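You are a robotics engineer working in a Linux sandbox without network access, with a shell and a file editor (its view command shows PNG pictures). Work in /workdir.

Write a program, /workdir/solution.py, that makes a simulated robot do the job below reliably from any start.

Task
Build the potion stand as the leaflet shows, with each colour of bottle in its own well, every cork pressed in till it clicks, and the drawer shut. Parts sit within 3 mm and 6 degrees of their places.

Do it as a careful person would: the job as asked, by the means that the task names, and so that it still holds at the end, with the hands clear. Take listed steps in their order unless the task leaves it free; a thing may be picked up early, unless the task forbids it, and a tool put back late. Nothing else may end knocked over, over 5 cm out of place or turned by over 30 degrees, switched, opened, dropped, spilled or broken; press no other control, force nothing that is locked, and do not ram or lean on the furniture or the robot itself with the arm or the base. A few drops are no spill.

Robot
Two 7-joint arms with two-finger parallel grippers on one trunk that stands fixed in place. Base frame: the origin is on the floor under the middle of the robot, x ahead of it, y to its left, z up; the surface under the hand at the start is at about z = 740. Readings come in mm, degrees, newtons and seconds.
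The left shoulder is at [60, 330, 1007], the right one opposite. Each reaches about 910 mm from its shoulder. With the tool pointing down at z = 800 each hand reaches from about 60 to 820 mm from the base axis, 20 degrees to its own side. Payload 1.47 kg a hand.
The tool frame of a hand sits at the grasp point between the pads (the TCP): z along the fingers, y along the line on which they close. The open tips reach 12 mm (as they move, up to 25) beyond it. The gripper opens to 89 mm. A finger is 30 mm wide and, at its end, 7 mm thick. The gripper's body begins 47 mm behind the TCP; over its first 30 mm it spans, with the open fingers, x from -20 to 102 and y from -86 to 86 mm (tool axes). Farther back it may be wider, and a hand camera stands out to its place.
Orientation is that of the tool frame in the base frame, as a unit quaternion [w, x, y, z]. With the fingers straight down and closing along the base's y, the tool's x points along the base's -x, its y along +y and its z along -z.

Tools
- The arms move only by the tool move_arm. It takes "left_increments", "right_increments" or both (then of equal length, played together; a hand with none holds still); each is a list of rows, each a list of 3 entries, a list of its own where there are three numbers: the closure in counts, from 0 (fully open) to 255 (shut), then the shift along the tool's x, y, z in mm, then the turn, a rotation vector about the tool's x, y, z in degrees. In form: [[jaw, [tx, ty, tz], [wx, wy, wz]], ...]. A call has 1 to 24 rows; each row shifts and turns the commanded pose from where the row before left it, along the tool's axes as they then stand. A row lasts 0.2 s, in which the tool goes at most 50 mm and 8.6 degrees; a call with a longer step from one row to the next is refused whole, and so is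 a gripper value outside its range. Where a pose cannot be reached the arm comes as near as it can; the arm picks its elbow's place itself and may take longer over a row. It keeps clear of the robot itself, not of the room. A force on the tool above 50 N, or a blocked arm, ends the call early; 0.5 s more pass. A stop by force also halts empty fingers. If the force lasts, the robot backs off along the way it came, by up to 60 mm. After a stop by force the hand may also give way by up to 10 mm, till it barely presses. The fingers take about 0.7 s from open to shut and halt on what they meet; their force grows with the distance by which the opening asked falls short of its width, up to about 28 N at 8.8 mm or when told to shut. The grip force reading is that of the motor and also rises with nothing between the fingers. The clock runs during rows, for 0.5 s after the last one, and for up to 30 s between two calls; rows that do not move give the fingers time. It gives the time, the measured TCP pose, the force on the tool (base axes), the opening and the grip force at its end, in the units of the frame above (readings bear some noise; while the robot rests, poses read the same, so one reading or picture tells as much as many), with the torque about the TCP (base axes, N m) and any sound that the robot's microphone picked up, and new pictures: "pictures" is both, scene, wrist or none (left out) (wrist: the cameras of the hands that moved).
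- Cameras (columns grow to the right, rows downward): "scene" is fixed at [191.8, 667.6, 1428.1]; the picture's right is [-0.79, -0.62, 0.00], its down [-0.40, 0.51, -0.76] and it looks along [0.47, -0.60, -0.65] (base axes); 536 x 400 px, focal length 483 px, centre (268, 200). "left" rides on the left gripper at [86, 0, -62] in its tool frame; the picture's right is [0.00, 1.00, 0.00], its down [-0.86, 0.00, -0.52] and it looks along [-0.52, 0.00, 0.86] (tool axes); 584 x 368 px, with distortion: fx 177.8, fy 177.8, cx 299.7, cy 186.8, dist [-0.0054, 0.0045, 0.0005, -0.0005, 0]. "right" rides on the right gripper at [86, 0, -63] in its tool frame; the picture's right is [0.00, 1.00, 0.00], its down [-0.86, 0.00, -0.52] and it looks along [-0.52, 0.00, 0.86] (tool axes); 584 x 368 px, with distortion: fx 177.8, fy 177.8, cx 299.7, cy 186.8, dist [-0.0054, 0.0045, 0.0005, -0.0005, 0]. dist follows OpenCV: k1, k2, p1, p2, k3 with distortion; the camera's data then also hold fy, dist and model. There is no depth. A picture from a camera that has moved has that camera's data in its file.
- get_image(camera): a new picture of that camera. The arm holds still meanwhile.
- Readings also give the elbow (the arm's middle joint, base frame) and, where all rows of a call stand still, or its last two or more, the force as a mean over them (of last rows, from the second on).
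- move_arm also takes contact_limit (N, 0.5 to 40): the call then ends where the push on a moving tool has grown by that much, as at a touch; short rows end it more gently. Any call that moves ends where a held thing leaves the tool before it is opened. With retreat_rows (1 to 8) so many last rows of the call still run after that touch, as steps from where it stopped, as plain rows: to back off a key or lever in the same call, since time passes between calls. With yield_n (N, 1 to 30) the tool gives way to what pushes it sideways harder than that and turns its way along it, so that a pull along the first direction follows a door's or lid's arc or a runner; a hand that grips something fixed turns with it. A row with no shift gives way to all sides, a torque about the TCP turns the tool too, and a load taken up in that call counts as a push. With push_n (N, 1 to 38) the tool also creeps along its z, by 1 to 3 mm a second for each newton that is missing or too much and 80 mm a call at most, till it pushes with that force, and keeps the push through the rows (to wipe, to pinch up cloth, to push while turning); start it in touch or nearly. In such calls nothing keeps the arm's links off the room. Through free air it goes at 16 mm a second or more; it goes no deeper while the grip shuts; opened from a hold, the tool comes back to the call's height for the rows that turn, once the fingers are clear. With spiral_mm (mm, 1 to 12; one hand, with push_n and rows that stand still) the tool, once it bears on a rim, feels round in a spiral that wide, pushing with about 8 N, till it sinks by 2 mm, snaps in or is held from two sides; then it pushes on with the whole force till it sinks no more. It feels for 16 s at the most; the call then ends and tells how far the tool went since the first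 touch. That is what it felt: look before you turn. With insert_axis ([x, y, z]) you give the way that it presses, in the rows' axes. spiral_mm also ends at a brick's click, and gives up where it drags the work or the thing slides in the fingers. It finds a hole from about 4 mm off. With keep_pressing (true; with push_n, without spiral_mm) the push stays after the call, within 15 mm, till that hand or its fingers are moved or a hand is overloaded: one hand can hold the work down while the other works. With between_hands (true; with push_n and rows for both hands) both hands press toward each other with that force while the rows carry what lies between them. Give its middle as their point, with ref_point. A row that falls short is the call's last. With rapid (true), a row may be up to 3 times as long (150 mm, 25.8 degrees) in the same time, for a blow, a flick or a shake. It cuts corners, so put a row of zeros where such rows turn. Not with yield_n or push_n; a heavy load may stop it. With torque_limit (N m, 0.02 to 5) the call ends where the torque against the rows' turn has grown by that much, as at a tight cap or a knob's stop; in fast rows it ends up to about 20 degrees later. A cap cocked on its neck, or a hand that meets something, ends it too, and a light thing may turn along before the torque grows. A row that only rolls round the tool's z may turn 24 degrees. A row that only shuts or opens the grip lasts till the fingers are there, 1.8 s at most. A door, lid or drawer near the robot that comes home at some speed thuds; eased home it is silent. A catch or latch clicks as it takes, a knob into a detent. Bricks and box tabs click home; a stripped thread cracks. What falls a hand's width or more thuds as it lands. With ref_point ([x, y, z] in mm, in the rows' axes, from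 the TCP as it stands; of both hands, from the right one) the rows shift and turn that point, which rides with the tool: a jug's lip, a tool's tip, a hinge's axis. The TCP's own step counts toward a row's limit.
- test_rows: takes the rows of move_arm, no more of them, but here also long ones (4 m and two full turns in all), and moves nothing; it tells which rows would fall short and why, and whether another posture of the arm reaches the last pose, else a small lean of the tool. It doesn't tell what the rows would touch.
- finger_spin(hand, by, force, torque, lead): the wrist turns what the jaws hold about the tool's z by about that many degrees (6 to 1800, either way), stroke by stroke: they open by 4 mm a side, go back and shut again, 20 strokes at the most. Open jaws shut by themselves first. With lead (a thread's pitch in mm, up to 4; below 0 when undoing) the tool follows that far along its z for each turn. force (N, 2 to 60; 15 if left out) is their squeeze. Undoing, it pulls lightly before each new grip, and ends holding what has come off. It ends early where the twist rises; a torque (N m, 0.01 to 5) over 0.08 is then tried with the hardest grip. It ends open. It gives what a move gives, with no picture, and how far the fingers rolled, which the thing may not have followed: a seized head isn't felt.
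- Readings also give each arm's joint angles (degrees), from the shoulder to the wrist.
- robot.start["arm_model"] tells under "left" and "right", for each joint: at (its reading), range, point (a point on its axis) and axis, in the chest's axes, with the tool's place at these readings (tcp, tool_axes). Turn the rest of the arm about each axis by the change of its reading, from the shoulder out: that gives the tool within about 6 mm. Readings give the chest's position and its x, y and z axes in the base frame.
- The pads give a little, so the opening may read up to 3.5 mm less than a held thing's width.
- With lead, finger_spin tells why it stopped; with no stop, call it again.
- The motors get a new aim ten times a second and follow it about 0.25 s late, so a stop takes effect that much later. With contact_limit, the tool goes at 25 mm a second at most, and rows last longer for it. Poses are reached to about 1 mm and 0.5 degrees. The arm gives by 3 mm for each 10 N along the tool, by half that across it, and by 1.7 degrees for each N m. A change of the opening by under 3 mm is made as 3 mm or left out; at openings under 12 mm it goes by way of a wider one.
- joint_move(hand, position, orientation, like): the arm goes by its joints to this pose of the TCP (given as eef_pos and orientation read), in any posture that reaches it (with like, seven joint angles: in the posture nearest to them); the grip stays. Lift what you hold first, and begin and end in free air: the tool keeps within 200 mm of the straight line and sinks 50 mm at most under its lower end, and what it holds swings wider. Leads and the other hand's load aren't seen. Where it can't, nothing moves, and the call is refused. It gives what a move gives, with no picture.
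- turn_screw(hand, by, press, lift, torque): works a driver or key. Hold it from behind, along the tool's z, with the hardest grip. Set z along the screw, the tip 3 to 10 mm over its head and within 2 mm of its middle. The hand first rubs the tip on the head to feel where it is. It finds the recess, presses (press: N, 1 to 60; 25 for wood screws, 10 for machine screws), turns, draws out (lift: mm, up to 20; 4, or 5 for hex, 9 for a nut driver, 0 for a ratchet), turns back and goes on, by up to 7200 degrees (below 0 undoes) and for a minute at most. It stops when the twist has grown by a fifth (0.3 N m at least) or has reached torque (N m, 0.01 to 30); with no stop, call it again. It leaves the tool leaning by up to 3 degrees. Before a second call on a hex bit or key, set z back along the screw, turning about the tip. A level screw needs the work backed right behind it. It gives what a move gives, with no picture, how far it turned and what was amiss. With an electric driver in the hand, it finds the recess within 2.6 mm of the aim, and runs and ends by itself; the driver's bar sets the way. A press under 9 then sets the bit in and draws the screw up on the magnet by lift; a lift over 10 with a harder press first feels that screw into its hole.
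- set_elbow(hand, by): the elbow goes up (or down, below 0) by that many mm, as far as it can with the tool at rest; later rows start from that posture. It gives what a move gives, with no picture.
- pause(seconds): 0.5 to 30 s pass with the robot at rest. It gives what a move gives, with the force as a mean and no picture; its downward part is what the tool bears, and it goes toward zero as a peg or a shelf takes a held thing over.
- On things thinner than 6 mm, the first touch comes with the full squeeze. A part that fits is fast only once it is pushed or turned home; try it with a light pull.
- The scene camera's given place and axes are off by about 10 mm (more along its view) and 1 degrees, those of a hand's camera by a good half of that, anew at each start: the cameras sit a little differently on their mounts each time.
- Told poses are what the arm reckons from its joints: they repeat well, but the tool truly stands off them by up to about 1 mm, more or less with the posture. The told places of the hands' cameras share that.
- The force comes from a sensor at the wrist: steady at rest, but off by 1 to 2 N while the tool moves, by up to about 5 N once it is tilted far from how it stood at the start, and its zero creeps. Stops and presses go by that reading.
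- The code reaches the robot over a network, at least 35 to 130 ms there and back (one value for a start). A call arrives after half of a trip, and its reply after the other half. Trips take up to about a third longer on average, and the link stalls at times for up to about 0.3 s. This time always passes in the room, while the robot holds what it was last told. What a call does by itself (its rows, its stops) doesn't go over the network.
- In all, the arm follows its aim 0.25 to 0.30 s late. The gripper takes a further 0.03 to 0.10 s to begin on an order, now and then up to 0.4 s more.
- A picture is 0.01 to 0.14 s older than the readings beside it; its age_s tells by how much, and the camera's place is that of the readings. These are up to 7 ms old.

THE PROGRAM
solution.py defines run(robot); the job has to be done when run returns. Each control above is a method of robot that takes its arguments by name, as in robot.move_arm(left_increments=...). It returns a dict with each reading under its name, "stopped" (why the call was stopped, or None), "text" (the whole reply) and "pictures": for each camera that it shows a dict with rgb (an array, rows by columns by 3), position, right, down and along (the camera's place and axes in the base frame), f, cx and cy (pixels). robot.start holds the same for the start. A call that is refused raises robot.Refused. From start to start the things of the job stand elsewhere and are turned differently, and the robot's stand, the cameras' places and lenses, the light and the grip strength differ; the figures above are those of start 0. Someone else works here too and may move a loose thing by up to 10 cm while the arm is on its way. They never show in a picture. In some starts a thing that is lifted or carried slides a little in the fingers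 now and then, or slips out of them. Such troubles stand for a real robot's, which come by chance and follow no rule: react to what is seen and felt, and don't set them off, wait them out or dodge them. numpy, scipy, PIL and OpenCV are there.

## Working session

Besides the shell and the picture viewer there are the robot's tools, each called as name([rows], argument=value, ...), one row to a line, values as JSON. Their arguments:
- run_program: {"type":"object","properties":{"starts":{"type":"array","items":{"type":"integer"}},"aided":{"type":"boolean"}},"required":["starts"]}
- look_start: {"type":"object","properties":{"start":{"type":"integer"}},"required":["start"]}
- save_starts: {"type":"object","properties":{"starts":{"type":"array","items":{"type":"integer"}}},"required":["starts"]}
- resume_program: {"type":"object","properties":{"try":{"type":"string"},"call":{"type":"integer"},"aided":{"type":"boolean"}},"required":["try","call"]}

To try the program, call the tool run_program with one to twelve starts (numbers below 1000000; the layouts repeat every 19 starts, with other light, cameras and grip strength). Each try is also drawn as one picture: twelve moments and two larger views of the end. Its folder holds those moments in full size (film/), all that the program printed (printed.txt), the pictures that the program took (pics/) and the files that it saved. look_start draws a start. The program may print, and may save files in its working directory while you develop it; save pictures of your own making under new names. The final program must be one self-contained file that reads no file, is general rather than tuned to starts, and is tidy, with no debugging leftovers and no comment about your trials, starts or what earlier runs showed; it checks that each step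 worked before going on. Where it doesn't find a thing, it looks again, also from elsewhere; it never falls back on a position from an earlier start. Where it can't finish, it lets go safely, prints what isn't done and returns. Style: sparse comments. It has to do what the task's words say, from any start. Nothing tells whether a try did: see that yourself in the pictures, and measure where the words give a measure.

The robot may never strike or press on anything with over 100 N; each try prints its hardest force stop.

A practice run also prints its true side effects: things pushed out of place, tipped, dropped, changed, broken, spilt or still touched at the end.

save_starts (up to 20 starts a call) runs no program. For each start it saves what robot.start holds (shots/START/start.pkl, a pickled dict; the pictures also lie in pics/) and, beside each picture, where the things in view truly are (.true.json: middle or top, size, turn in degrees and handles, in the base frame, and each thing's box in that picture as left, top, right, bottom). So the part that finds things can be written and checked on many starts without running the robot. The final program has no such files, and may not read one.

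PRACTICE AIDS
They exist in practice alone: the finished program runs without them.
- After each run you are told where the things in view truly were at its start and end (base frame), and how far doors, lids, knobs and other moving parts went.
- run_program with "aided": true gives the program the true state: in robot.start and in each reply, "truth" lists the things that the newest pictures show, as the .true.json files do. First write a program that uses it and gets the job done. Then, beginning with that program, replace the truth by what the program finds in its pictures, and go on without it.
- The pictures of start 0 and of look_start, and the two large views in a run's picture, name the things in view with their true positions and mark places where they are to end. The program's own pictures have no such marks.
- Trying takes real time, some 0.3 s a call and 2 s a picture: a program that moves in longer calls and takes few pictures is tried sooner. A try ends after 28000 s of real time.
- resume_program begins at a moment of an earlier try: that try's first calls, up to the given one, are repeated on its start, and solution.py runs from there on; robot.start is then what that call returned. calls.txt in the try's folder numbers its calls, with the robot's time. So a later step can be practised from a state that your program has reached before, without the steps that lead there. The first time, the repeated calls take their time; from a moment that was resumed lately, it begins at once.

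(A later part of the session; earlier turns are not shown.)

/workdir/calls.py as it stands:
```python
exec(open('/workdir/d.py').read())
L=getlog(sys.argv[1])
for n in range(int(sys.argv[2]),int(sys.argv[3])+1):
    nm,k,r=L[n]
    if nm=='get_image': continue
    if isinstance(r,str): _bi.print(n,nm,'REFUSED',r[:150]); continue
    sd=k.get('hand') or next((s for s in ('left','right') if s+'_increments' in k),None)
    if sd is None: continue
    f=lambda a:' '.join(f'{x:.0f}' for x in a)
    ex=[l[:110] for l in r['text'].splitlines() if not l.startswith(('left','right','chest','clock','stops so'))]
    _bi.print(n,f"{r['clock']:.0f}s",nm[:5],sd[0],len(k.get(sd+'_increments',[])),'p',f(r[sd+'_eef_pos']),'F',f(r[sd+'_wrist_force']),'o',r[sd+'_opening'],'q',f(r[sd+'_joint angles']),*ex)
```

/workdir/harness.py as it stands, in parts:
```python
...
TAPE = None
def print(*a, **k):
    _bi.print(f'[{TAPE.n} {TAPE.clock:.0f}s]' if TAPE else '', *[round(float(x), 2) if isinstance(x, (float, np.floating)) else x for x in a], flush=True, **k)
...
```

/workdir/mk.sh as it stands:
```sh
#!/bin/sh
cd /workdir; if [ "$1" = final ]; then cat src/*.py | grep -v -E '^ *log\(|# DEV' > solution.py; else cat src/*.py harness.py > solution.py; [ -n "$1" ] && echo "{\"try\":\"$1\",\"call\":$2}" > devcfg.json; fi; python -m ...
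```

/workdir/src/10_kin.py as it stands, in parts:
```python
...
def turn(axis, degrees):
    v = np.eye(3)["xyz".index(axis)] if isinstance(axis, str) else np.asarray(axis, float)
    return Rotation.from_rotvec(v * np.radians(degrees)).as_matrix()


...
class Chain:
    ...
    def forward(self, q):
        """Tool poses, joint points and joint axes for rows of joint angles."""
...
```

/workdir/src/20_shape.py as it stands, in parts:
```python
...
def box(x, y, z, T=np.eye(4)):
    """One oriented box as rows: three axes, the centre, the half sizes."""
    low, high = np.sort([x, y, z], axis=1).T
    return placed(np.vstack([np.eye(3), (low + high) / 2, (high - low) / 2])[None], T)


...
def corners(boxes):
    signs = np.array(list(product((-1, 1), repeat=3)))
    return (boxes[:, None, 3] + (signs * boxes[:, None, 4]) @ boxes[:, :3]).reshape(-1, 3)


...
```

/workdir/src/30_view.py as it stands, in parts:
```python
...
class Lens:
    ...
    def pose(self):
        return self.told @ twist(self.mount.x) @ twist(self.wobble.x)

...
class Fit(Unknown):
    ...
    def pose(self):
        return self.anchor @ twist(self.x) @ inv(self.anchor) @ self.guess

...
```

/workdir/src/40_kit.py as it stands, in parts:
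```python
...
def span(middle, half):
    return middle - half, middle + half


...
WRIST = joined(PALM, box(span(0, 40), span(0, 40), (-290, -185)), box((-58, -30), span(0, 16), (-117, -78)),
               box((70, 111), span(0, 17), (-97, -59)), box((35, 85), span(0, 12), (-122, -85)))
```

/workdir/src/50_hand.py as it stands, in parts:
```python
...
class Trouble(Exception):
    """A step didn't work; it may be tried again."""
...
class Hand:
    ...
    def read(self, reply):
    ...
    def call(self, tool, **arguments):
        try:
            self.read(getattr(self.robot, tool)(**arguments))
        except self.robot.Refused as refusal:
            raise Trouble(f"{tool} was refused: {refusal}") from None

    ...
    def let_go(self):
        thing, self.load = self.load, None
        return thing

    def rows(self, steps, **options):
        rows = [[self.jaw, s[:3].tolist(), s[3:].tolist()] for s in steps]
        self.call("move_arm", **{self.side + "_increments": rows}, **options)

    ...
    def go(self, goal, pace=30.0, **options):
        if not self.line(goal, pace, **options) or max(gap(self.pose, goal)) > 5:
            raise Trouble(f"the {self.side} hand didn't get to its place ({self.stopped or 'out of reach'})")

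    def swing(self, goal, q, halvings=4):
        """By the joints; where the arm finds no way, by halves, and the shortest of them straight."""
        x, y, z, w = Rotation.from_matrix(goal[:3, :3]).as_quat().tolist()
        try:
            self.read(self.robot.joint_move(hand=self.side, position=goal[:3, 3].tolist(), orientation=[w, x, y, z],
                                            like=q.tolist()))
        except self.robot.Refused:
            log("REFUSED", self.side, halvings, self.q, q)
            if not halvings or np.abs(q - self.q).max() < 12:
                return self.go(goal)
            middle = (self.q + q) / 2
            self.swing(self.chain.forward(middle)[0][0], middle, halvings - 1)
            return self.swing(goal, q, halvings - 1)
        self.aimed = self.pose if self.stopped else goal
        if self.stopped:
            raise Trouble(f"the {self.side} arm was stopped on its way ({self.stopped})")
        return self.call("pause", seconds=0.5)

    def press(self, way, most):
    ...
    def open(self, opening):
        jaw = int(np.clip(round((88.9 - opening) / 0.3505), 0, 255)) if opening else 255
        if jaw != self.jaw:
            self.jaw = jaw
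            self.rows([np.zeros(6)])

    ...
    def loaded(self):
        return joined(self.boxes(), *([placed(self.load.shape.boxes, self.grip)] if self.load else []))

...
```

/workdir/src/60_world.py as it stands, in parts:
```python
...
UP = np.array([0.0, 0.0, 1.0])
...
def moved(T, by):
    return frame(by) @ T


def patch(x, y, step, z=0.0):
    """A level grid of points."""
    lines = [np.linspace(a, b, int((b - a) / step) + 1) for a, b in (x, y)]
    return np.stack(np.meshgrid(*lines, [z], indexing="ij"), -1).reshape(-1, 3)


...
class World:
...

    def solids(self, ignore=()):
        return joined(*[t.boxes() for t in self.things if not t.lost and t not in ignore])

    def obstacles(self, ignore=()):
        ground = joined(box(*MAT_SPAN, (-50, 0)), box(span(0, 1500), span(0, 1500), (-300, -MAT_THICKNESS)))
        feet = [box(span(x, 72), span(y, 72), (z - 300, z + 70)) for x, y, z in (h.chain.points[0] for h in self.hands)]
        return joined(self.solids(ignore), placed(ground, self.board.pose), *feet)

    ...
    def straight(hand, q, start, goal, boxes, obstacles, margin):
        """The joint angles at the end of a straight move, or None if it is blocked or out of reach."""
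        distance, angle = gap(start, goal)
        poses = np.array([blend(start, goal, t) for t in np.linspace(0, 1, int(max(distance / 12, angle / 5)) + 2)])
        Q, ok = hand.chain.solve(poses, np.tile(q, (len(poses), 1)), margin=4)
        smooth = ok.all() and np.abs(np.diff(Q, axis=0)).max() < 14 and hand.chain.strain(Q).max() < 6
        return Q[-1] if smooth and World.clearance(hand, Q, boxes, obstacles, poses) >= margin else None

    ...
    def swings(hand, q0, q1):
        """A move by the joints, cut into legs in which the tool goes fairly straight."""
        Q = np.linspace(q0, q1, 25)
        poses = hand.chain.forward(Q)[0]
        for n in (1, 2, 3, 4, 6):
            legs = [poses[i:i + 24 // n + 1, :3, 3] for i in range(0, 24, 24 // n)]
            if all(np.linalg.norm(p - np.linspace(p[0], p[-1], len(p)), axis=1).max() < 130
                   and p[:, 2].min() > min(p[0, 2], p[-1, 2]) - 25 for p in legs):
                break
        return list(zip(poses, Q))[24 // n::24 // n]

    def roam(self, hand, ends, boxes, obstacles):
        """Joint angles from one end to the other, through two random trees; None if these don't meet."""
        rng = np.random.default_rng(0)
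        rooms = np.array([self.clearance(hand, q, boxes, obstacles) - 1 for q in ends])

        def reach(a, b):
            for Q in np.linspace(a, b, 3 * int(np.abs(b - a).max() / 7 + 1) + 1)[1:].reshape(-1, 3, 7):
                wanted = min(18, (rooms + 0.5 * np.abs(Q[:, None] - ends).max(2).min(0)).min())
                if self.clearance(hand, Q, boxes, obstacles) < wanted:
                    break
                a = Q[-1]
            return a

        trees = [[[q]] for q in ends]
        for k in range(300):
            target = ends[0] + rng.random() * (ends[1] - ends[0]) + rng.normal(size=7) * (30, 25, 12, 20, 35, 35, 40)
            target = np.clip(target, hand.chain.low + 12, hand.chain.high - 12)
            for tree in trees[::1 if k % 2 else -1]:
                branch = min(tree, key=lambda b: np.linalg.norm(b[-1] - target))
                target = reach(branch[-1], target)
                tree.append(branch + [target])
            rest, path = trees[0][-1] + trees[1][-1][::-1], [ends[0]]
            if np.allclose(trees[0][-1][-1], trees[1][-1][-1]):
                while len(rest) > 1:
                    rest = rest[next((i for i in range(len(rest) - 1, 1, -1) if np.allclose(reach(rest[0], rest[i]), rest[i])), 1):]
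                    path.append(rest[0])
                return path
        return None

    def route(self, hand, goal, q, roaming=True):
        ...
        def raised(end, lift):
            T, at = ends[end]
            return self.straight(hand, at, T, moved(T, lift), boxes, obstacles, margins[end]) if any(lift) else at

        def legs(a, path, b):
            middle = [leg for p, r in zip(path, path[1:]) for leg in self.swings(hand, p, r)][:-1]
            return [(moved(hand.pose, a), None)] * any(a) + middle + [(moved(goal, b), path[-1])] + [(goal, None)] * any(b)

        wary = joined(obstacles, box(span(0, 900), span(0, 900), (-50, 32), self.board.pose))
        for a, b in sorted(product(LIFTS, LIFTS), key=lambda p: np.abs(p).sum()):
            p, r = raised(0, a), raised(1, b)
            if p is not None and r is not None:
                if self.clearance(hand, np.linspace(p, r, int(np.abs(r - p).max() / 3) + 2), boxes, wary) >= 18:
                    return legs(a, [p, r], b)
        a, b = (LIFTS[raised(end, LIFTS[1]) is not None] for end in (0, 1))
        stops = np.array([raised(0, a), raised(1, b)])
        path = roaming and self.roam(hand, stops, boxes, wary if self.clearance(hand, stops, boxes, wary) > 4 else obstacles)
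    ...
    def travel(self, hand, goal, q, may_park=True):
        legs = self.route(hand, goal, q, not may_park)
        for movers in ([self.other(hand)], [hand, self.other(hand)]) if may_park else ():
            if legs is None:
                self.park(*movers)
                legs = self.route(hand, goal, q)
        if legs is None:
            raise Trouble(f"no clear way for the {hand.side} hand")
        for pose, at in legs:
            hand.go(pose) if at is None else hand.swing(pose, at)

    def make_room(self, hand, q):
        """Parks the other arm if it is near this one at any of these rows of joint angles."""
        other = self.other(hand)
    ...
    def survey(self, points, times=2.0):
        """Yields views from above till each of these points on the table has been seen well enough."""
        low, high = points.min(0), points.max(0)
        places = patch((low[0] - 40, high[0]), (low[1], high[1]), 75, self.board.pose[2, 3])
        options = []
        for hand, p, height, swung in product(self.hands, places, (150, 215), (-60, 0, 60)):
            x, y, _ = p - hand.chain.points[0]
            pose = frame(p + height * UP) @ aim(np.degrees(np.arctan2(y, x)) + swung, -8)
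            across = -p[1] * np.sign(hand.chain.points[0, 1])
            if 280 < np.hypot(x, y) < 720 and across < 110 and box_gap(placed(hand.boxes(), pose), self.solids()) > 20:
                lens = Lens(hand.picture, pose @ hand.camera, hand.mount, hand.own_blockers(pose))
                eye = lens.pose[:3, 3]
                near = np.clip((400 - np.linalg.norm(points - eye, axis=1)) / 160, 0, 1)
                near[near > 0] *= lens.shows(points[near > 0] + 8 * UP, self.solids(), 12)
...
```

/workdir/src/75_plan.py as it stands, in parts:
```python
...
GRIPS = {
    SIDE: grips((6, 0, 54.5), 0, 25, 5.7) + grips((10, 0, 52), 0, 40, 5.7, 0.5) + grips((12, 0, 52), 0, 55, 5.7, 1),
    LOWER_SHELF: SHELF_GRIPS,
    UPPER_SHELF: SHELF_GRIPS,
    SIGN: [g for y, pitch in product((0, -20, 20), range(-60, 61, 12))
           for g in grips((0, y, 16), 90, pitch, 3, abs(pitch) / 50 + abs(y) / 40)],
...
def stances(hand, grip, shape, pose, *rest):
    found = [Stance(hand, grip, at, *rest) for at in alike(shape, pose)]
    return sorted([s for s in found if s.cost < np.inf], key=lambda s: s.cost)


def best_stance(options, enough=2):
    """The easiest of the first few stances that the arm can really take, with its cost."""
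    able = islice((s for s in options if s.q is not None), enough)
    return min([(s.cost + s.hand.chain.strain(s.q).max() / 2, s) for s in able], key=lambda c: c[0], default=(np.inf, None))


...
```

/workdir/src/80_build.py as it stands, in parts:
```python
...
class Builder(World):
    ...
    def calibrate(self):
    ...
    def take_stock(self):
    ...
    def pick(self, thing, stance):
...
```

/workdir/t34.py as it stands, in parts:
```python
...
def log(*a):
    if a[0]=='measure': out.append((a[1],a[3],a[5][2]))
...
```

View /workdir/v/a.png

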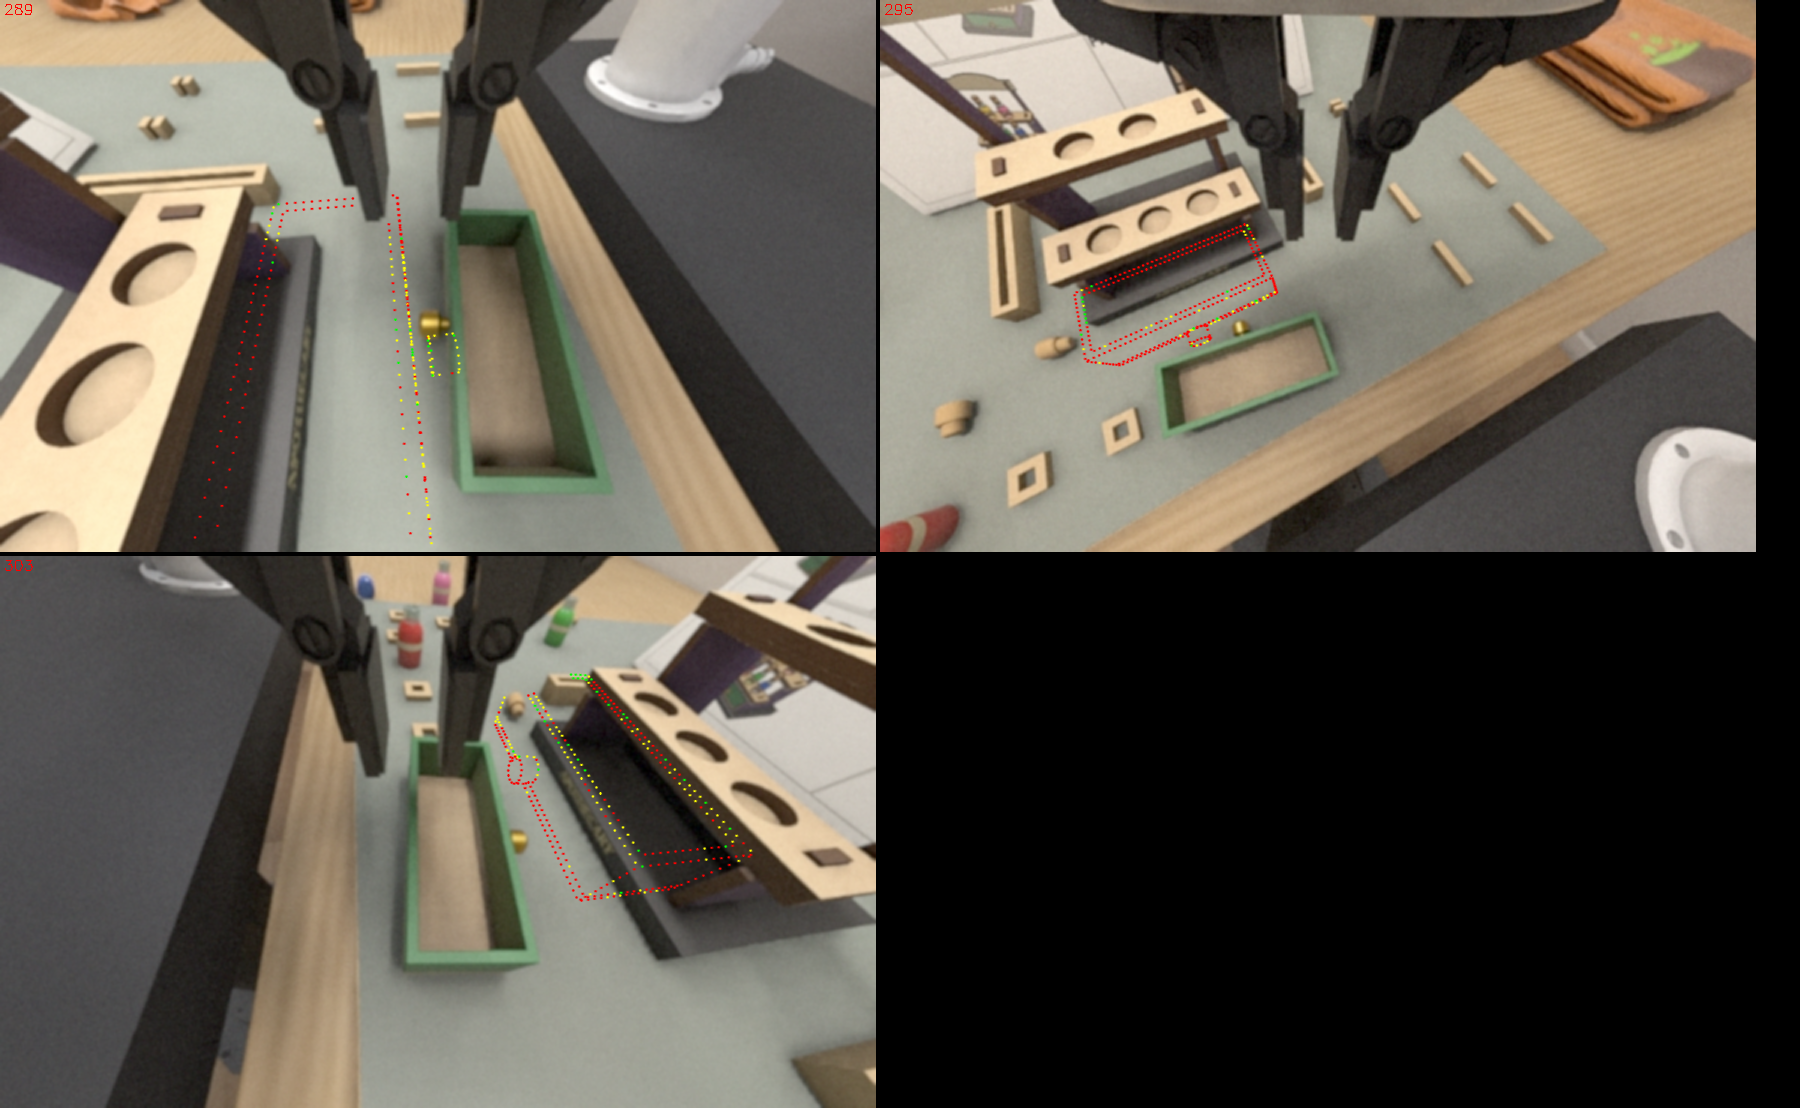

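```bash
cd /workdir && python - <<'E'
import re
def sub(f,a,b):
    s=open(f).read(); assert s.count(a)==1,(f,a,s.count(a)); open(f,'w').write(s.replace(a,b))
f='src/60_world.py'
s=open(f).read()
a=s.index('        """A move by the joints, cut into legs'); b=s.index('    def roam(')
s=s[:a]+'''        """A move by the joints, cut into short legs: on a long one the arm picks its own way."""
        Q = np.linspace(q0, q1, int(np.abs(q1 - q0).max() / 50) + 2)[1:]
        return list(zip(hand.chain.forward(Q)[0], Q))

'''+s[b:]
open(f,'w').write(s)
sub(f,'''        for pose, at in legs:
            hand.go(pose) if at is None else hand.swing(pose, at)
''','''        for pose, at in legs:
            hand.go(pose) if at is None else hand.swing(pose, at)
        if at is not None:
            hand.call("pause", seconds=0.5)
''')
sub(f,'''(-50, 32), self.board.pose))''','''(-50, self.headroom()), self.board.pose))''')
sub(f,'''    def solids(self, ignore=()):''','''    def headroom(self):
        """How high something may stand that isn't known of."""
        return max([32] + [np.ptp(corners(t.shape.boxes)[:, 2]) for t in self.things if t.lost and t.pose is not None])

    def solids(self, ignore=()):''')
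sub(f,'''        options = []
        for hand, p, height, swung in product(self.hands, places, (150, 215), (-60, 0, 60)):''','''        options, lowest = [], max(150, self.headroom() + 48)
        for hand, p, height, swung in product(self.hands, places, (lowest, lowest + 65), (-60, 0, 60)):''')
f='src/50_hand.py'
sub(f,'''            raise Trouble(f"the {self.side} arm was stopped on its way ({self.stopped})")
        return self.call("pause", seconds=0.5)
''','''            raise Trouble(f"the {self.side} arm was stopped on its way ({self.stopped})")
''')
sub(f,'''            if not halvings or np.abs(q - self.q).max() < 12:
                return self.go(goal)
            middle = (self.q + q) / 2
            self.swing(self.chain.forward(middle)[0][0], middle, halvings - 1)
            return self.swing(goal, q, halvings - 1)
''','''            if halvings and np.abs(q - self.q).max() > 12:
                middle = (self.q + q) / 2
                self.swing(self.chain.forward(middle)[0][0], middle, halvings - 1)
                self.swing(goal, q, halvings - 1)
            else:
                self.go(goal)
            return
''')
sub(f,'halvings=4','halvings=2')
sub('src/40_kit.py','box((70, 111), span(0, 17), (-97, -59))','box((70, 111), span(0, 17), (-97, -55))')
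E
cat > hook.py <<'E'
def _build(self):
    self.calibrate(); self.take_stock()
    rng=np.random.default_rng(int(abs(self.right.pose[0,3])*1000)%100000)
    for thing in [self.drawer,self.sign,*self.shelves,*self.sides]:
        try:
            if thing.lost: continue
            obs=self.obstacles([thing])
            opts=sorted([s for h,g in product(self.hands,GRIPS[thing.shape]) for s in stances(h,g,thing.shape,thing.pose,26*UP,obs,(16,9,5),(0,1,2.2))],key=lambda s:s.cost)
            st=best_stance(opts)[1]
            if st is None: continue
            self.pick(thing,st); h=st.hand
            u=rng.random()
            if u>0.25:
                f=max(0,rng.random()*1.4-0.4)*(u>0.5)
                for _ in range(8):
                    d=(self.base.pose[:3,3]-thing.pose[:3,3])*(1,1,0)*f+UP*rng.uniform(25,50+80*f)
                    T=moved(h.aimed,d); T[:3,:3]=turn('z',rng.normal()*50*f)@turn('x',rng.normal()*12*f)@T[:3,:3]
                    if self.straight(h,h.q,h.aimed,T,h.loaded(),self.obstacles([thing]),3) is not None: h.go(T); break
                    f*=0.7
            h.let_go(); thing.lost=True; h.open(h.width+14); h.rows([np.zeros(6)]*3); h.open(0)
            centre=thing.pose[:3,3]; n0=TAPE.n
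            points = patch(span(centre[0], 110), span(centre[1], 110), 17, self.board.pose[2, 3])
            k=0
            for v in self.survey(points,3.5):
                k+=1
                if k==6: break
            log('DROP',thing.name,n0,TAPE.n,centre)
        except Trouble as t: print(t)
Builder.build=_build
E
./mk.sh && echo ok
```

```text
ok
```

run_program(starts=[1,9,11,12,14,15,16,17,18,13], aided=true)

```text
start 1: the program did not end by itself; ended at 158 s after 109 calls; force stops 0; side effects: none; picture: runs/024_start1/film.png
truly, at the start (base frame, mm): potion stand base middle [578.0, -104.0, 757.0], turned -88.0 degrees; stepped side middle [603.0, 32.0, 830.0], turned 2.0 degrees; stepped side middle [612.0, -238.0, 830.0], turned 2.0 degrees; three-well shelf middle [442.0, -369.0, 760.0], turned -88.0 degrees; two-well shelf middle [517.0, -366.0, 760.0], turned -88.0 degrees; potions sign middle [667.0, -356.0, 766.0], turned -88.0 degrees; herb drawer middle [592.0, -358.0, 762.0], turned -88.0 degrees; potion bottle middle [643.0, 208.0, 769.0], turned 179.0 degrees; potion bottle middle [538.0, 78.0, 769.0], turned -100.0 degrees; potion bottle middle [375.0, 215.0, 769.0], turned 54.0 degrees; potion bottle middle [550.0, 239.0, 769.0], turned 75.0 degrees; potion bottle middle [389.0, 54.0, 769.0], turned -112.0 degrees; cork middle [448.0, 163.0, 753.0], turned 129.0 degrees; cork middle [479.0, 3.0, 753.0], turned -4.0 degrees; cork middle [354.0, 263.0, 747.0], turned -66.0 degrees; cork middle [501.0, 136.0, 753.0], turned 77.0 degrees
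truly, at the end (base frame, mm): potion stand base middle [578.0, -104.0, 757.0], turned -88.0 degrees; stepped side middle [603.0, 32.0, 830.0], turned 2.0 degrees; stepped side middle [612.0, -238.0, 830.0], turned 2.0 degrees; three-well shelf middle [442.0, -369.0, 760.0], turned -88.0 degrees; two-well shelf middle [517.0, -366.0, 760.0], turned -88.0 degrees; potions sign middle [667.0, -356.0, 766.0], turned -88.0 degrees; herb drawer middle [592.0, -358.0, 762.0], turned -88.0 degrees; potion bottle middle [643.0, 208.0, 769.0], turned 179.0 degrees; potion bottle middle [538.0, 78.0, 769.0], turned -100.0 degrees; potion bottle middle [375.0, 215.0, 769.0], turned 54.0 degrees; potion bottle middle [550.0, 239.0, 769.0], turned 75.0 degrees; potion bottle middle [389.0, 54.0, 769.0], turned -112.0 degrees; cork middle [448.0, 163.0, 753.0], turned 129.0 degrees; cork middle [479.0, 3.0, 753.0], turned -4.0 degrees; cork middle [354.0, 263.0, 747.0], turned -66.0 degrees; cork middle [501.0, 136.0, 753.0], turned 77.0 degrees

start 9: the program ran to its end; ended at 507 s after 363 calls; force stops 0; side effects: none; picture: runs/024_start9/film.png
truly, at the start (base frame, mm): potion stand base middle [495.0, -17.0, 757.0], turned -90.0 degrees; stepped side middle [524.0, 118.0, 830.0], turned 0.0 degrees; stepped side middle [525.0, -152.0, 830.0], turned 0.0 degrees; three-well shelf middle [351.0, -278.0, 760.0], turned -90.0 degrees; two-well shelf middle [426.0, -278.0, 760.0], turned -90.0 degrees; potions sign middle [576.0, -272.0, 766.0], turned -90.0 degrees; herb drawer middle [501.0, -272.0, 762.0], turned -90.0 degrees; potion bottle middle [648.0, 222.0, 769.0], turned 20.0 degrees; potion bottle middle [471.0, 309.0, 769.0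], turned 60.0 degrees; potion bottle middle [567.0, 294.0, 769.0], turned -143.0 degrees; potion bottle middle [486.0, 224.0, 769.0], turned 166.0 degrees; potion bottle middle [305.0, 315.0, 769.0], turned -166.0 degrees; cork middle [540.0, 364.0, 747.0], turned 60.0 degrees; cork middle [448.0, 131.0, 753.0], turned 14.0 degrees; cork middle [563.0, 147.0, 753.0], turned -158.0 degrees; cork middle [336.0, 186.0, 753.0], turned 159.0 degrees
truly, at the end (base frame, mm): potion stand base middle [495.0, -17.0, 757.0], turned -90.0 degrees; stepped side middle [518.0, 160.0, 763.0], turned 0.0 degrees; stepped side middle [526.0, -152.0, 830.0], turned 0.0 degrees; three-well shelf middle [353.0, -277.0, 760.0], turned -90.0 degrees; two-well shelf middle [427.0, -278.0, 760.0], turned -89.0 degrees; potions sign middle [576.0, -272.0, 766.0], turned -90.0 degrees; herb drawer middle [500.0, -270.0, 762.0], turned -91.0 degrees; potion bottle middle [648.0, 222.0, 769.0], turned 20.0 degrees; potion bottle middle [471.0, 309.0, 769.0], turned 60.0 degrees; potion bottle middle [567.0, 294.0, 769.0], turned -143.0 degrees; potion bottle middle [486.0, 224.0, 769.0], turned 166.0 degrees; potion bottle middle [305.0, 315.0, 769.0], turned -166.0 degrees; cork middle [540.0, 364.0, 747.0], turned 60.0 degrees; cork middle [448.0, 129.0, 754.0], turned -75.0 degrees; cork middle [563.0, 146.0, 754.0], turned -69.0 degrees; cork middle [337.0, 187.0, 754.0], turned 69.0 degrees
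[208 298s] the three-well shelf slipped out of the right hand
[363 507s] real time 611.5 cpu 54.55

start 11: the program ran to its end; ended at 550 s after 377 calls; force stops 0; side effects: shelf kit side0 is still touched; picture: runs/024_start11/film.png
truly, at the start (base frame, mm): potion stand base middle [490.0, -7.0, 757.0], turned -90.0 degrees; stepped side middle [520.0, 128.0, 830.0], turned 0.0 degrees; stepped side middle [520.0, -142.0, 830.0], turned 0.0 degrees; three-well shelf middle [345.0, -267.0, 760.0], turned -90.0 degrees; two-well shelf middle [420.0, -267.0, 760.0], turned -90.0 degrees; potions sign middle [570.0, -262.0, 766.0], turned -90.0 degrees; herb drawer middle [658.0, -295.0, 762.0], turned 163.0 degrees; potion bottle middle [298.0, 392.0, 751.0], turned -180.0 degrees; potion bottle middle [522.0, 262.0, 769.0], turned -119.0 degrees; potion bottle middle [504.0, 324.0, 769.0], turned 167.0 degrees; potion bottle middle [434.0, 380.0, 751.0], turned 5.0 degrees; potion bottle middle [401.0, 207.0, 769.0], turned -144.0 degrees; cork middle [363.0, 344.0, 753.0], turned 158.0 degrees; cork middle [431.0, 295.0, 753.0], turned 36.0 degrees; cork middle [451.0, 192.0, 753.0], turned -151.0 degrees; cork middle [554.0, 303.0, 753.0], turned 27.0 degrees
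truly, at the end (base frame, mm): potion stand base middle [490.0, -7.0, 757.0], turned -90.0 degrees; stepped side middle [445.0, 228.0, 936.0], turned 48.0 degrees; stepped side middle [510.0, -146.0, 770.0], turned 9.0 degrees; three-well shelf middle [385.0, -173.0, 757.0], turned -108.0 degrees; two-well shelf middle [420.0, -267.0, 760.0], turned -90.0 degrees; potions sign middle [532.0, -228.0, 747.0], turned -85.0 degrees; herb drawer middle [660.0, -295.0, 762.0], turned 163.0 degrees; potion bottle middle [298.0, 392.0, 751.0], turned -180.0 degrees; potion bottle middle [522.0, 262.0, 769.0], turned -119.0 degrees; potion bottle middle [504.0, 324.0, 769.0], turned 167.0 degrees; potion bottle middle [434.0, 380.0, 751.0], turned 5.0 degrees; potion bottle middle [401.0, 207.0, 769.0], turned -144.0 degrees; cork middle [363.0, 346.0, 754.0], turned 93.0 degrees; cork middle [432.0, 294.0, 754.0], turned -29.0 degrees; cork middle [451.0, 193.0, 754.0], turned 119.0 degrees; cork middle [554.0, 302.0, 754.0], turned -56.0 degrees
[276 416s] the two-well shelf slipped out of the right hand
[377 550s] real time 691.03 cpu 56.38

start 12: the program ran to its end; ended at 533 s after 384 calls; force stops 0; side effects: shelf kit side0 is still touched; picture: runs/024_start12/film.png
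truly, at the start (base frame, mm): potion stand base middle [625.0, -13.0, 757.0], turned -88.0 degrees; stepped side middle [651.0, 123.0, 830.0], turned 2.0 degrees; stepped side middle [660.0, -147.0, 830.0], turned 2.0 degrees; three-well shelf middle [489.0, -278.0, 760.0], turned -88.0 degrees; two-well shelf middle [564.0, -275.0, 760.0], turned -88.0 degrees; potions sign middle [714.0, -265.0, 766.0], turned -88.0 degrees; herb drawer middle [639.0, -268.0, 762.0], turned -88.0 degrees; potion bottle middle [545.0, 151.0, 769.0], turned 117.0 degrees; potion bottle middle [767.0, 254.0, 769.0], turned 0.0 degrees; potion bottle middle [485.0, 184.0, 769.0], turned -69.0 degrees; potion bottle middle [380.0, 316.0, 752.0], turned 87.0 degrees; potion bottle middle [495.0, 329.0, 769.0], turned -176.0 degrees; cork middle [428.0, 133.0, 753.0], turned -74.0 degrees; cork middle [503.0, 264.0, 753.0], turned -11.0 degrees; cork middle [545.0, 312.0, 754.0], turned -83.0 degrees; cork middle [464.0, 258.0, 753.0], turned -35.0 degrees
truly, at the end (base frame, mm): potion stand base middle [625.0, -13.0, 757.0], turned -88.0 degrees; stepped side middle [231.0, 568.0, 1061.0], turned -90.0 degrees; stepped side middle [667.0, -147.0, 835.0], turned 2.0 degrees; three-well shelf middle [490.0, -277.0, 760.0], turned -88.0 degrees; two-well shelf middle [565.0, -275.0, 760.0], turned -88.0 degrees; potions sign middle [685.0, -234.0, 747.0], turned -89.0 degrees; herb drawer middle [635.0, -244.0, 762.0], turned -90.0 degrees; potion bottle middle [545.0, 151.0, 769.0], turned 117.0 degrees; potion bottle middle [767.0, 254.0, 769.0], turned 0.0 degrees; potion bottle middle [485.0, 184.0, 769.0], turned -69.0 degrees; potion bottle middle [380.0, 316.0, 752.0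], turned 87.0 degrees; potion bottle middle [495.0, 329.0, 769.0], turned -176.0 degrees; cork middle [428.0, 133.0, 753.0], turned -74.0 degrees; cork middle [503.0, 264.0, 754.0], turned -11.0 degrees; cork middle [545.0, 312.0, 754.0], turned -83.0 degrees; cork middle [464.0, 258.0, 754.0], turned -35.0 degrees
[384 533s] real time 648.11 cpu 54.29

start 14: the program ran to its end; ended at 589 s after 400 calls; force stops 0; side effects: none; picture: runs/024_start14/film.png
truly, at the start (base frame, mm): potion stand base middle [601.0, 87.0, 757.0], turned -88.0 degrees; stepped side middle [627.0, 223.0, 830.0], turned 2.0 degrees; stepped side middle [635.0, -47.0, 830.0], turned 2.0 degrees; three-well shelf middle [464.0, -177.0, 760.0], turned -88.0 degrees; two-well shelf middle [539.0, -175.0, 760.0], turned -88.0 degrees; potions sign middle [689.0, -165.0, 766.0], turned -88.0 degrees; herb drawer middle [774.0, -177.0, 762.0], turned -14.0 degrees; potion bottle middle [527.0, 211.0, 769.0], turned -136.0 degrees; potion bottle middle [367.0, 356.0, 751.0], turned -85.0 degrees; potion bottle middle [665.0, 389.0, 769.0], turned -106.0 degrees; potion bottle middle [604.0, 340.0, 769.0], turned 59.0 degrees; potion bottle middle [691.0, 283.0, 769.0], turned 78.0 degrees; cork middle [464.0, 414.0, 753.0], turned -12.0 degrees; cork middle [672.0, 345.0, 753.0], turned -151.0 degrees; cork middle [556.0, 421.0, 753.0], turned 10.0 degrees; cork middle [640.0, 247.0, 753.0], turned 8.0 degrees
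truly, at the end (base frame, mm): potion stand base middle [601.0, 87.0, 757.0], turned -88.0 degrees; stepped side middle [601.0, 124.0, 774.0], turned -10.0 degrees; stepped side middle [613.0, 19.0, 844.0], turned 6.0 degrees; three-well shelf middle [456.0, -177.0, 760.0], turned -88.0 degrees; two-well shelf middle [550.0, -133.0, 760.0], turned -87.0 degrees; potions sign middle [689.0, -165.0, 766.0], turned -88.0 degrees; herb drawer middle [771.0, -179.0, 762.0], turned -15.0 degrees; potion bottle middle [527.0, 211.0, 769.0], turned -136.0 degrees; potion bottle middle [367.0, 356.0, 751.0], turned -85.0 degrees; potion bottle middle [665.0, 389.0, 769.0], turned -106.0 degrees; potion bottle middle [604.0, 340.0, 769.0], turned 59.0 degrees; potion bottle middle [691.0, 283.0, 769.0], turned 78.0 degrees; cork middle [466.0, 414.0, 754.0], turned 12.0 degrees; cork middle [672.0, 344.0, 754.0], turned -75.0 degrees; cork middle [556.0, 422.0, 754.0], turned 64.0 degrees; cork middle [641.0, 248.0, 754.0], turned 56.0 degrees
[400 589s] real time 658.4 cpu 46.01

start 15: the program did not end by itself; ended at 159 s after 111 calls; force stops 0; side effects: none; picture: runs/024_start15/film.png
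truly, at the start (base frame, mm): potion stand base middle [561.0, 39.0, 757.0], turned -90.0 degrees; stepped side middle [591.0, 174.0, 830.0], turned 0.0 degrees; stepped side middle [590.0, -96.0, 830.0], turned 0.0 degrees; three-well shelf middle [415.0, -221.0, 760.0], turned -90.0 degrees; two-well shelf middle [490.0, -221.0, 760.0], turned -90.0 degrees; potions sign middle [640.0, -216.0, 766.0], turned -90.0 degrees; herb drawer middle [567.0, -267.0, 762.0], turned -91.0 degrees; potion bottle middle [507.0, 357.0, 769.0], turned 61.0 degrees; potion bottle middle [654.0, 229.0, 769.0], turned 71.0 degrees; potion bottle middle [496.0, 189.0, 769.0], turned 172.0 degrees; potion bottle middle [410.0, 417.0, 763.0], turned -80.0 degrees; potion bottle middle [516.0, 292.0, 769.0], turned -15.0 degrees; cork middle [335.0, 197.0, 747.0], turned 93.0 degrees; cork middle [477.0, 417.0, 747.0], turned -21.0 degrees; cork middle [317.0, 80.0, 747.0], turned -135.0 degrees; cork middle [365.0, 304.0, 753.0], turned 70.0 degrees
truly, at the end (base frame, mm): potion stand base middle [561.0, 39.0, 757.0], turned -90.0 degrees; stepped side middle [591.0, 174.0, 830.0], turned 0.0 degrees; stepped side middle [590.0, -96.0, 830.0], turned 0.0 degrees; three-well shelf middle [415.0, -221.0, 760.0], turned -90.0 degrees; two-well shelf middle [490.0, -221.0, 760.0], turned -90.0 degrees; potions sign middle [640.0, -216.0, 766.0], turned -90.0 degrees; herb drawer middle [567.0, -267.0, 762.0], turned -91.0 degrees; potion bottle middle [507.0, 357.0, 769.0], turned 61.0 degrees; potion bottle middle [654.0, 229.0, 769.0], turned 71.0 degrees; potion bottle middle [496.0, 189.0, 769.0], turned 172.0 degrees; potion bottle middle [410.0, 417.0, 763.0], turned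 -80.0 degrees; potion bottle middle [516.0, 292.0, 769.0], turned -15.0 degrees; cork middle [335.0, 197.0, 747.0], turned 93.0 degrees; cork middle [477.0, 417.0, 747.0], turned -21.0 degrees; cork middle [317.0, 80.0, 747.0], turned -135.0 degrees; cork middle [365.0, 304.0, 753.0], turned 70.0 degrees

start 16: the program ran to its end; ended at 557 s after 383 calls; force stops 0; side effects: none; picture: runs/024_start16/film.png
truly, at the start (base frame, mm): potion stand base middle [537.0, -118.0, 757.0], turned -91.0 degrees; stepped side middle [569.0, 17.0, 830.0], turned -1.0 degrees; stepped side middle [565.0, -253.0, 830.0], turned -1.0 degrees; three-well shelf middle [389.0, -376.0, 760.0], turned -91.0 degrees; two-well shelf middle [464.0, -377.0, 760.0], turned -91.0 degrees; potions sign middle [614.0, -374.0, 766.0], turned -91.0 degrees; herb drawer middle [546.0, -418.0, 762.0], turned 104.0 degrees; potion bottle middle [455.0, 49.0, 769.0], turned -14.0 degrees; potion bottle middle [309.0, 95.0, 751.0], turned 90.0 degrees; potion bottle middle [490.0, 230.0, 769.0], turned -69.0 degrees; potion bottle middle [398.0, 280.0, 751.0], turned 4.0 degrees; potion bottle middle [603.0, 150.0, 769.0], turned 175.0 degrees; cork middle [498.0, 134.0, 753.0], turned 109.0 degrees; cork middle [348.0, 118.0, 753.0], turned 59.0 degrees; cork middle [426.0, 211.0, 753.0], turned 35.0 degrees; cork middle [439.0, 11.0, 753.0], turned 88.0 degrees
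truly, at the end (base frame, mm): potion stand base middle [537.0, -118.0, 757.0], turned -91.0 degrees; stepped side middle [559.0, 17.0, 834.0], turned -1.0 degrees; stepped side middle [631.0, -232.0, 838.0], turned 4.0 degrees; three-well shelf middle [380.0, -376.0, 760.0], turned -91.0 degrees; two-well shelf middle [464.0, -377.0, 760.0], turned -91.0 degrees; potions sign middle [582.0, -344.0, 753.0], turned -83.0 degrees; herb drawer middle [546.0, -417.0, 762.0], turned 104.0 degrees; potion bottle middle [455.0, 49.0, 769.0], turned -14.0 degrees; potion bottle middle [309.0, 95.0, 751.0], turned 90.0 degrees; potion bottle middle [490.0, 230.0, 769.0], turned -69.0 degrees; potion bottle middle [398.0, 280.0, 751.0], turned 4.0 degrees; potion bottle middle [603.0, 150.0, 769.0], turned 175.0 degrees; cork middle [498.0, 134.0, 754.0], turned 109.0 degrees; cork middle [348.0, 118.0, 754.0], turned 59.0 degrees; cork middle [426.0, 211.0, 754.0], turned 35.0 degrees; cork middle [439.0, 11.0, 754.0], turned 88.0 degrees
[278 410s] the fingers met something at the two-well shelf
[383 557s] real time 626.19 cpu 48.54

start 17: the program ran to its end; ended at 527 s after 377 calls; force stops 0; side effects: none; picture: runs/024_start17/film.png
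truly, at the start (base frame, mm): potion stand base middle [588.0, 52.0, 757.0], turned -90.0 degrees; stepped side middle [619.0, 187.0, 830.0], turned 0.0 degrees; stepped side middle [617.0, -83.0, 830.0], turned 0.0 degrees; three-well shelf middle [441.0, -207.0, 760.0], turned -90.0 degrees; two-well shelf middle [516.0, -207.0, 760.0], turned -90.0 degrees; potions sign middle [666.0, -204.0, 766.0], turned -90.0 degrees; herb drawer middle [591.0, -203.0, 762.0], turned -90.0 degrees; potion bottle middle [533.0, 205.0, 769.0], turned 103.0 degrees; potion bottle middle [555.0, 384.0, 769.0], turned 32.0 degrees; potion bottle middle [708.0, 300.0, 769.0], turned 32.0 degrees; potion bottle middle [360.0, 396.0, 751.0], turned 99.0 degrees; potion bottle middle [350.0, 263.0, 751.0], turned 90.0 degrees; cork middle [498.0, 163.0, 753.0], turned 100.0 degrees; cork middle [668.0, 280.0, 753.0], turned 78.0 degrees; cork middle [654.0, 340.0, 753.0], turned -135.0 degrees; cork middle [404.0, 168.0, 753.0], turned -148.0 degrees
truly, at the end (base frame, mm): potion stand base middle [588.0, 52.0, 757.0], turned -90.0 degrees; stepped side middle [618.0, 187.0, 830.0], turned 0.0 degrees; stepped side middle [693.0, -147.0, 802.0], turned 81.0 degrees; three-well shelf middle [440.0, -208.0, 760.0], turned -91.0 degrees; two-well shelf middle [562.0, -28.0, 789.0], turned -107.0 degrees; potions sign middle [667.0, -204.0, 766.0], turned -90.0 degrees; herb drawer middle [554.0, -127.0, 768.0], turned -52.0 degrees; potion bottle middle [533.0, 205.0, 769.0], turned 103.0 degrees; potion bottle middle [555.0, 384.0, 769.0], turned 32.0 degrees; potion bottle middle [708.0, 300.0, 769.0], turned 32.0 degrees; potion bottle middle [360.0, 396.0, 751.0], turned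 99.0 degrees; potion bottle middle [350.0, 263.0, 751.0], turned 90.0 degrees; cork middle [496.0, 163.0, 753.0], turned -170.0 degrees; cork middle [667.0, 280.0, 754.0], turned 168.0 degrees; cork middle [653.0, 340.0, 754.0], turned 135.0 degrees; cork middle [403.0, 169.0, 754.0], turned 122.0 degrees
[377 527s] real time 637.49 cpu 53.14

start 18: the program did not end by itself; ended at 131 s after 97 calls; force stops 0; side effects: none; picture: runs/024_start18/film.png
truly, at the start (base frame, mm): potion stand base middle [509.0, -87.0, 757.0], turned -88.0 degrees; stepped side middle [534.0, 49.0, 830.0], turned 2.0 degrees; stepped side middle [545.0, -220.0, 830.0], turned 2.0 degrees; three-well shelf middle [375.0, -352.0, 760.0], turned -88.0 degrees; two-well shelf middle [450.0, -349.0, 760.0], turned -88.0 degrees; potions sign middle [599.0, -338.0, 766.0], turned -88.0 degrees; herb drawer middle [529.0, -402.0, 762.0], turned -87.0 degrees; potion bottle middle [519.0, 233.0, 769.0], turned 72.0 degrees; potion bottle middle [337.0, 115.0, 769.0], turned 161.0 degrees; potion bottle middle [323.0, 244.0, 769.0], turned -64.0 degrees; potion bottle middle [410.0, 67.0, 769.0], turned -168.0 degrees; potion bottle middle [458.0, 188.0, 769.0], turned -126.0 degrees; cork middle [382.0, 162.0, 753.0], turned 84.0 degrees; cork middle [547.0, 110.0, 753.0], turned 110.0 degrees; cork middle [315.0, 174.0, 753.0], turned 1.0 degrees; cork middle [509.0, 195.0, 753.0], turned 46.0 degrees
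truly, at the end (base frame, mm): potion stand base middle [509.0, -87.0, 757.0], turned -88.0 degrees; stepped side middle [534.0, 49.0, 830.0], turned 2.0 degrees; stepped side middle [545.0, -220.0, 830.0], turned 2.0 degrees; three-well shelf middle [375.0, -352.0, 760.0], turned -88.0 degrees; two-well shelf middle [450.0, -349.0, 760.0], turned -88.0 degrees; potions sign middle [599.0, -338.0, 766.0], turned -88.0 degrees; herb drawer middle [529.0, -402.0, 762.0], turned -87.0 degrees; potion bottle middle [519.0, 233.0, 769.0], turned 72.0 degrees; potion bottle middle [337.0, 115.0, 769.0], turned 161.0 degrees; potion bottle middle [323.0, 244.0, 769.0], turned -64.0 degrees; potion bottle middle [410.0, 67.0, 769.0], turned -168.0 degrees; potion bottle middle [458.0, 188.0, 769.0], turned -126.0 degrees; cork middle [382.0, 162.0, 753.0], turned 84.0 degrees; cork middle [547.0, 110.0, 753.0], turned 110.0 degrees; cork middle [315.0, 174.0, 753.0], turned 1.0 degrees; cork middle [509.0, 195.0, 753.0], turned 46.0 degrees

start 13: the program ran to its end; ended at 605 s after 410 calls; force stops 0; side effects: shelf kit side0 is still touched; picture: runs/024_start13/film.png
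truly, at the start (base frame, mm): potion stand base middle [490.0, -7.0, 757.0], turned -90.0 degrees; stepped side middle [520.0, 128.0, 830.0], turned 0.0 degrees; stepped side middle [520.0, -142.0, 830.0], turned 0.0 degrees; three-well shelf middle [345.0, -267.0, 760.0], turned -90.0 degrees; two-well shelf middle [420.0, -267.0, 760.0], turned -90.0 degrees; potions sign middle [570.0, -262.0, 766.0], turned -90.0 degrees; herb drawer middle [495.0, -262.0, 762.0], turned -90.0 degrees; potion bottle middle [466.0, 213.0, 769.0], turned -132.0 degrees; potion bottle middle [265.0, 113.0, 752.0], turned 91.0 degrees; potion bottle middle [491.0, 337.0, 769.0], turned -17.0 degrees; potion bottle middle [627.0, 258.0, 769.0], turned -75.0 degrees; potion bottle middle [410.0, 205.0, 769.0], turned 45.0 degrees; cork middle [580.0, 212.0, 753.0], turned 14.0 degrees; cork middle [628.0, 370.0, 748.0], turned 151.0 degrees; cork middle [260.0, 149.0, 747.0], turned -18.0 degrees; cork middle [366.0, 339.0, 753.0], turned 19.0 degrees
truly, at the end (base frame, mm): potion stand base middle [490.0, -7.0, 757.0], turned -90.0 degrees; stepped side middle [535.0, 240.0, 937.0], turned 169.0 degrees; stepped side middle [529.0, -142.0, 835.0], turned 0.0 degrees; three-well shelf middle [345.0, -267.0, 760.0], turned -90.0 degrees; two-well shelf middle [421.0, -267.0, 760.0], turned -90.0 degrees; potions sign middle [553.0, -233.0, 756.0], turned -90.0 degrees; herb drawer middle [491.0, -234.0, 762.0], turned -95.0 degrees; potion bottle middle [466.0, 213.0, 769.0], turned -132.0 degrees; potion bottle middle [265.0, 113.0, 752.0], turned 91.0 degrees; potion bottle middle [491.0, 337.0, 769.0], turned -17.0 degrees; potion bottle middle [627.0, 258.0, 769.0],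 turned -75.0 degrees; potion bottle middle [410.0, 205.0, 769.0], turned 45.0 degrees; cork middle [581.0, 210.0, 754.0], turned -74.0 degrees; cork middle [628.0, 370.0, 748.0], turned 151.0 degrees; cork middle [260.0, 149.0, 747.0], turned -18.0 degrees; cork middle [367.0, 338.0, 754.0], turned -70.0 degrees
[410 605s] real time 739.77 cpu 57.16
```

```bash
cd /workdir && dmesg 2>/dev/null | tail -5; cat /sys/fs/cgroup/memory.events 2>/dev/null; cat /sys/fs/cgroup/memory.peak /sys/fs/cgroup/memory.max 2>/dev/null; for s in 1 15 18; do tail -3 runs/024_start$s/printed.txt; tail -2 runs/024_start$s/trace.txt | cut -c1-150; done; free -m; df -h /workdir | tail -1; du -sh runs; python calls.py 024_start9 203 208; python calls.py 024_start11 271 276
```

```text
[109 157s] found red bottle [642.5 207.5 746.3] [-0.  0.  1.] 0.79 0.55
[109 157s] found blue bottle [375.3 215.2 746.7] [0. 0. 1.] 0.69 0.37
[111 159s] found red bottle [507.1 357.  746.1] [-0.  0.  1.] 0.73 0.48
[111 159s] found blue bottle [495.8 188.8 746.2] [0. 0. 1.] 0.75 0.49
[97 131s] found red bottle [520.2 232.5 746.2] [-0.  0.  1.] 0.81 0.54
[97 131s] found blue bottle [324.5 244.2 746. ] [-0.  0.  1.] 0.77 0.49
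               total        used        free      shared  buff/cache   available
Mem:            3984         339        3434          13         433        3645
Swap:              0           0           0
/dev/vda        252G  4.3G   77G   6% /
2.5G	runs
203 292s move_ r 2 p 351 -278 825 F -1 0 0 o 55.0 q 11 -19 -1 162 -1 37 -80
205 293s move_ r 1 p 351 -278 812 F -1 -0 0 o 55.0 q 11 -16 -1 163 -0 33 -80
206 294s move_ r 2 p 351 -278 780 F -0 0 0 o 55.0 q 11 -9 -1 164 0 25 -80
207 296s move_ r 1 p 351 -278 780 F -1 0 0 o 37.8 q 11 -9 -1 164 0 25 -80
208 298s move_ r 5 p 352 -278 807 F -0 -0 0 o 9.8 q 11 -15 -1 163 -0 32 -80 stopped in row 5 (right hand): the held thing left the tool; the commanded pose is now the measured one
272 409s move_ r 1 p 421 -268 813 F 0 -0 0 o 54.0 q 7 -3 2 150 1 34 99
273 411s move_ r 2 p 420 -267 780 F 0 0 0 o 54.0 q 7 2 2 150 0 27 99
274 412s move_ r 1 p 420 -267 780 F 0 -0 0 o 38.2 q 7 2 2 150 0 27 100
275 414s move_ r 5 p 420 -268 807 F 0 -0 -0 o 38.2 q 7 -2 2 150 1 32 100
276 416s move_ r 2 p 420 -268 852 F 0 -0 -0 o 0.0 q 7 -9 2 148 1 41 99 stopped in row 2 (right hand): the held thing left the tool; the commanded pose is now the measured one
```

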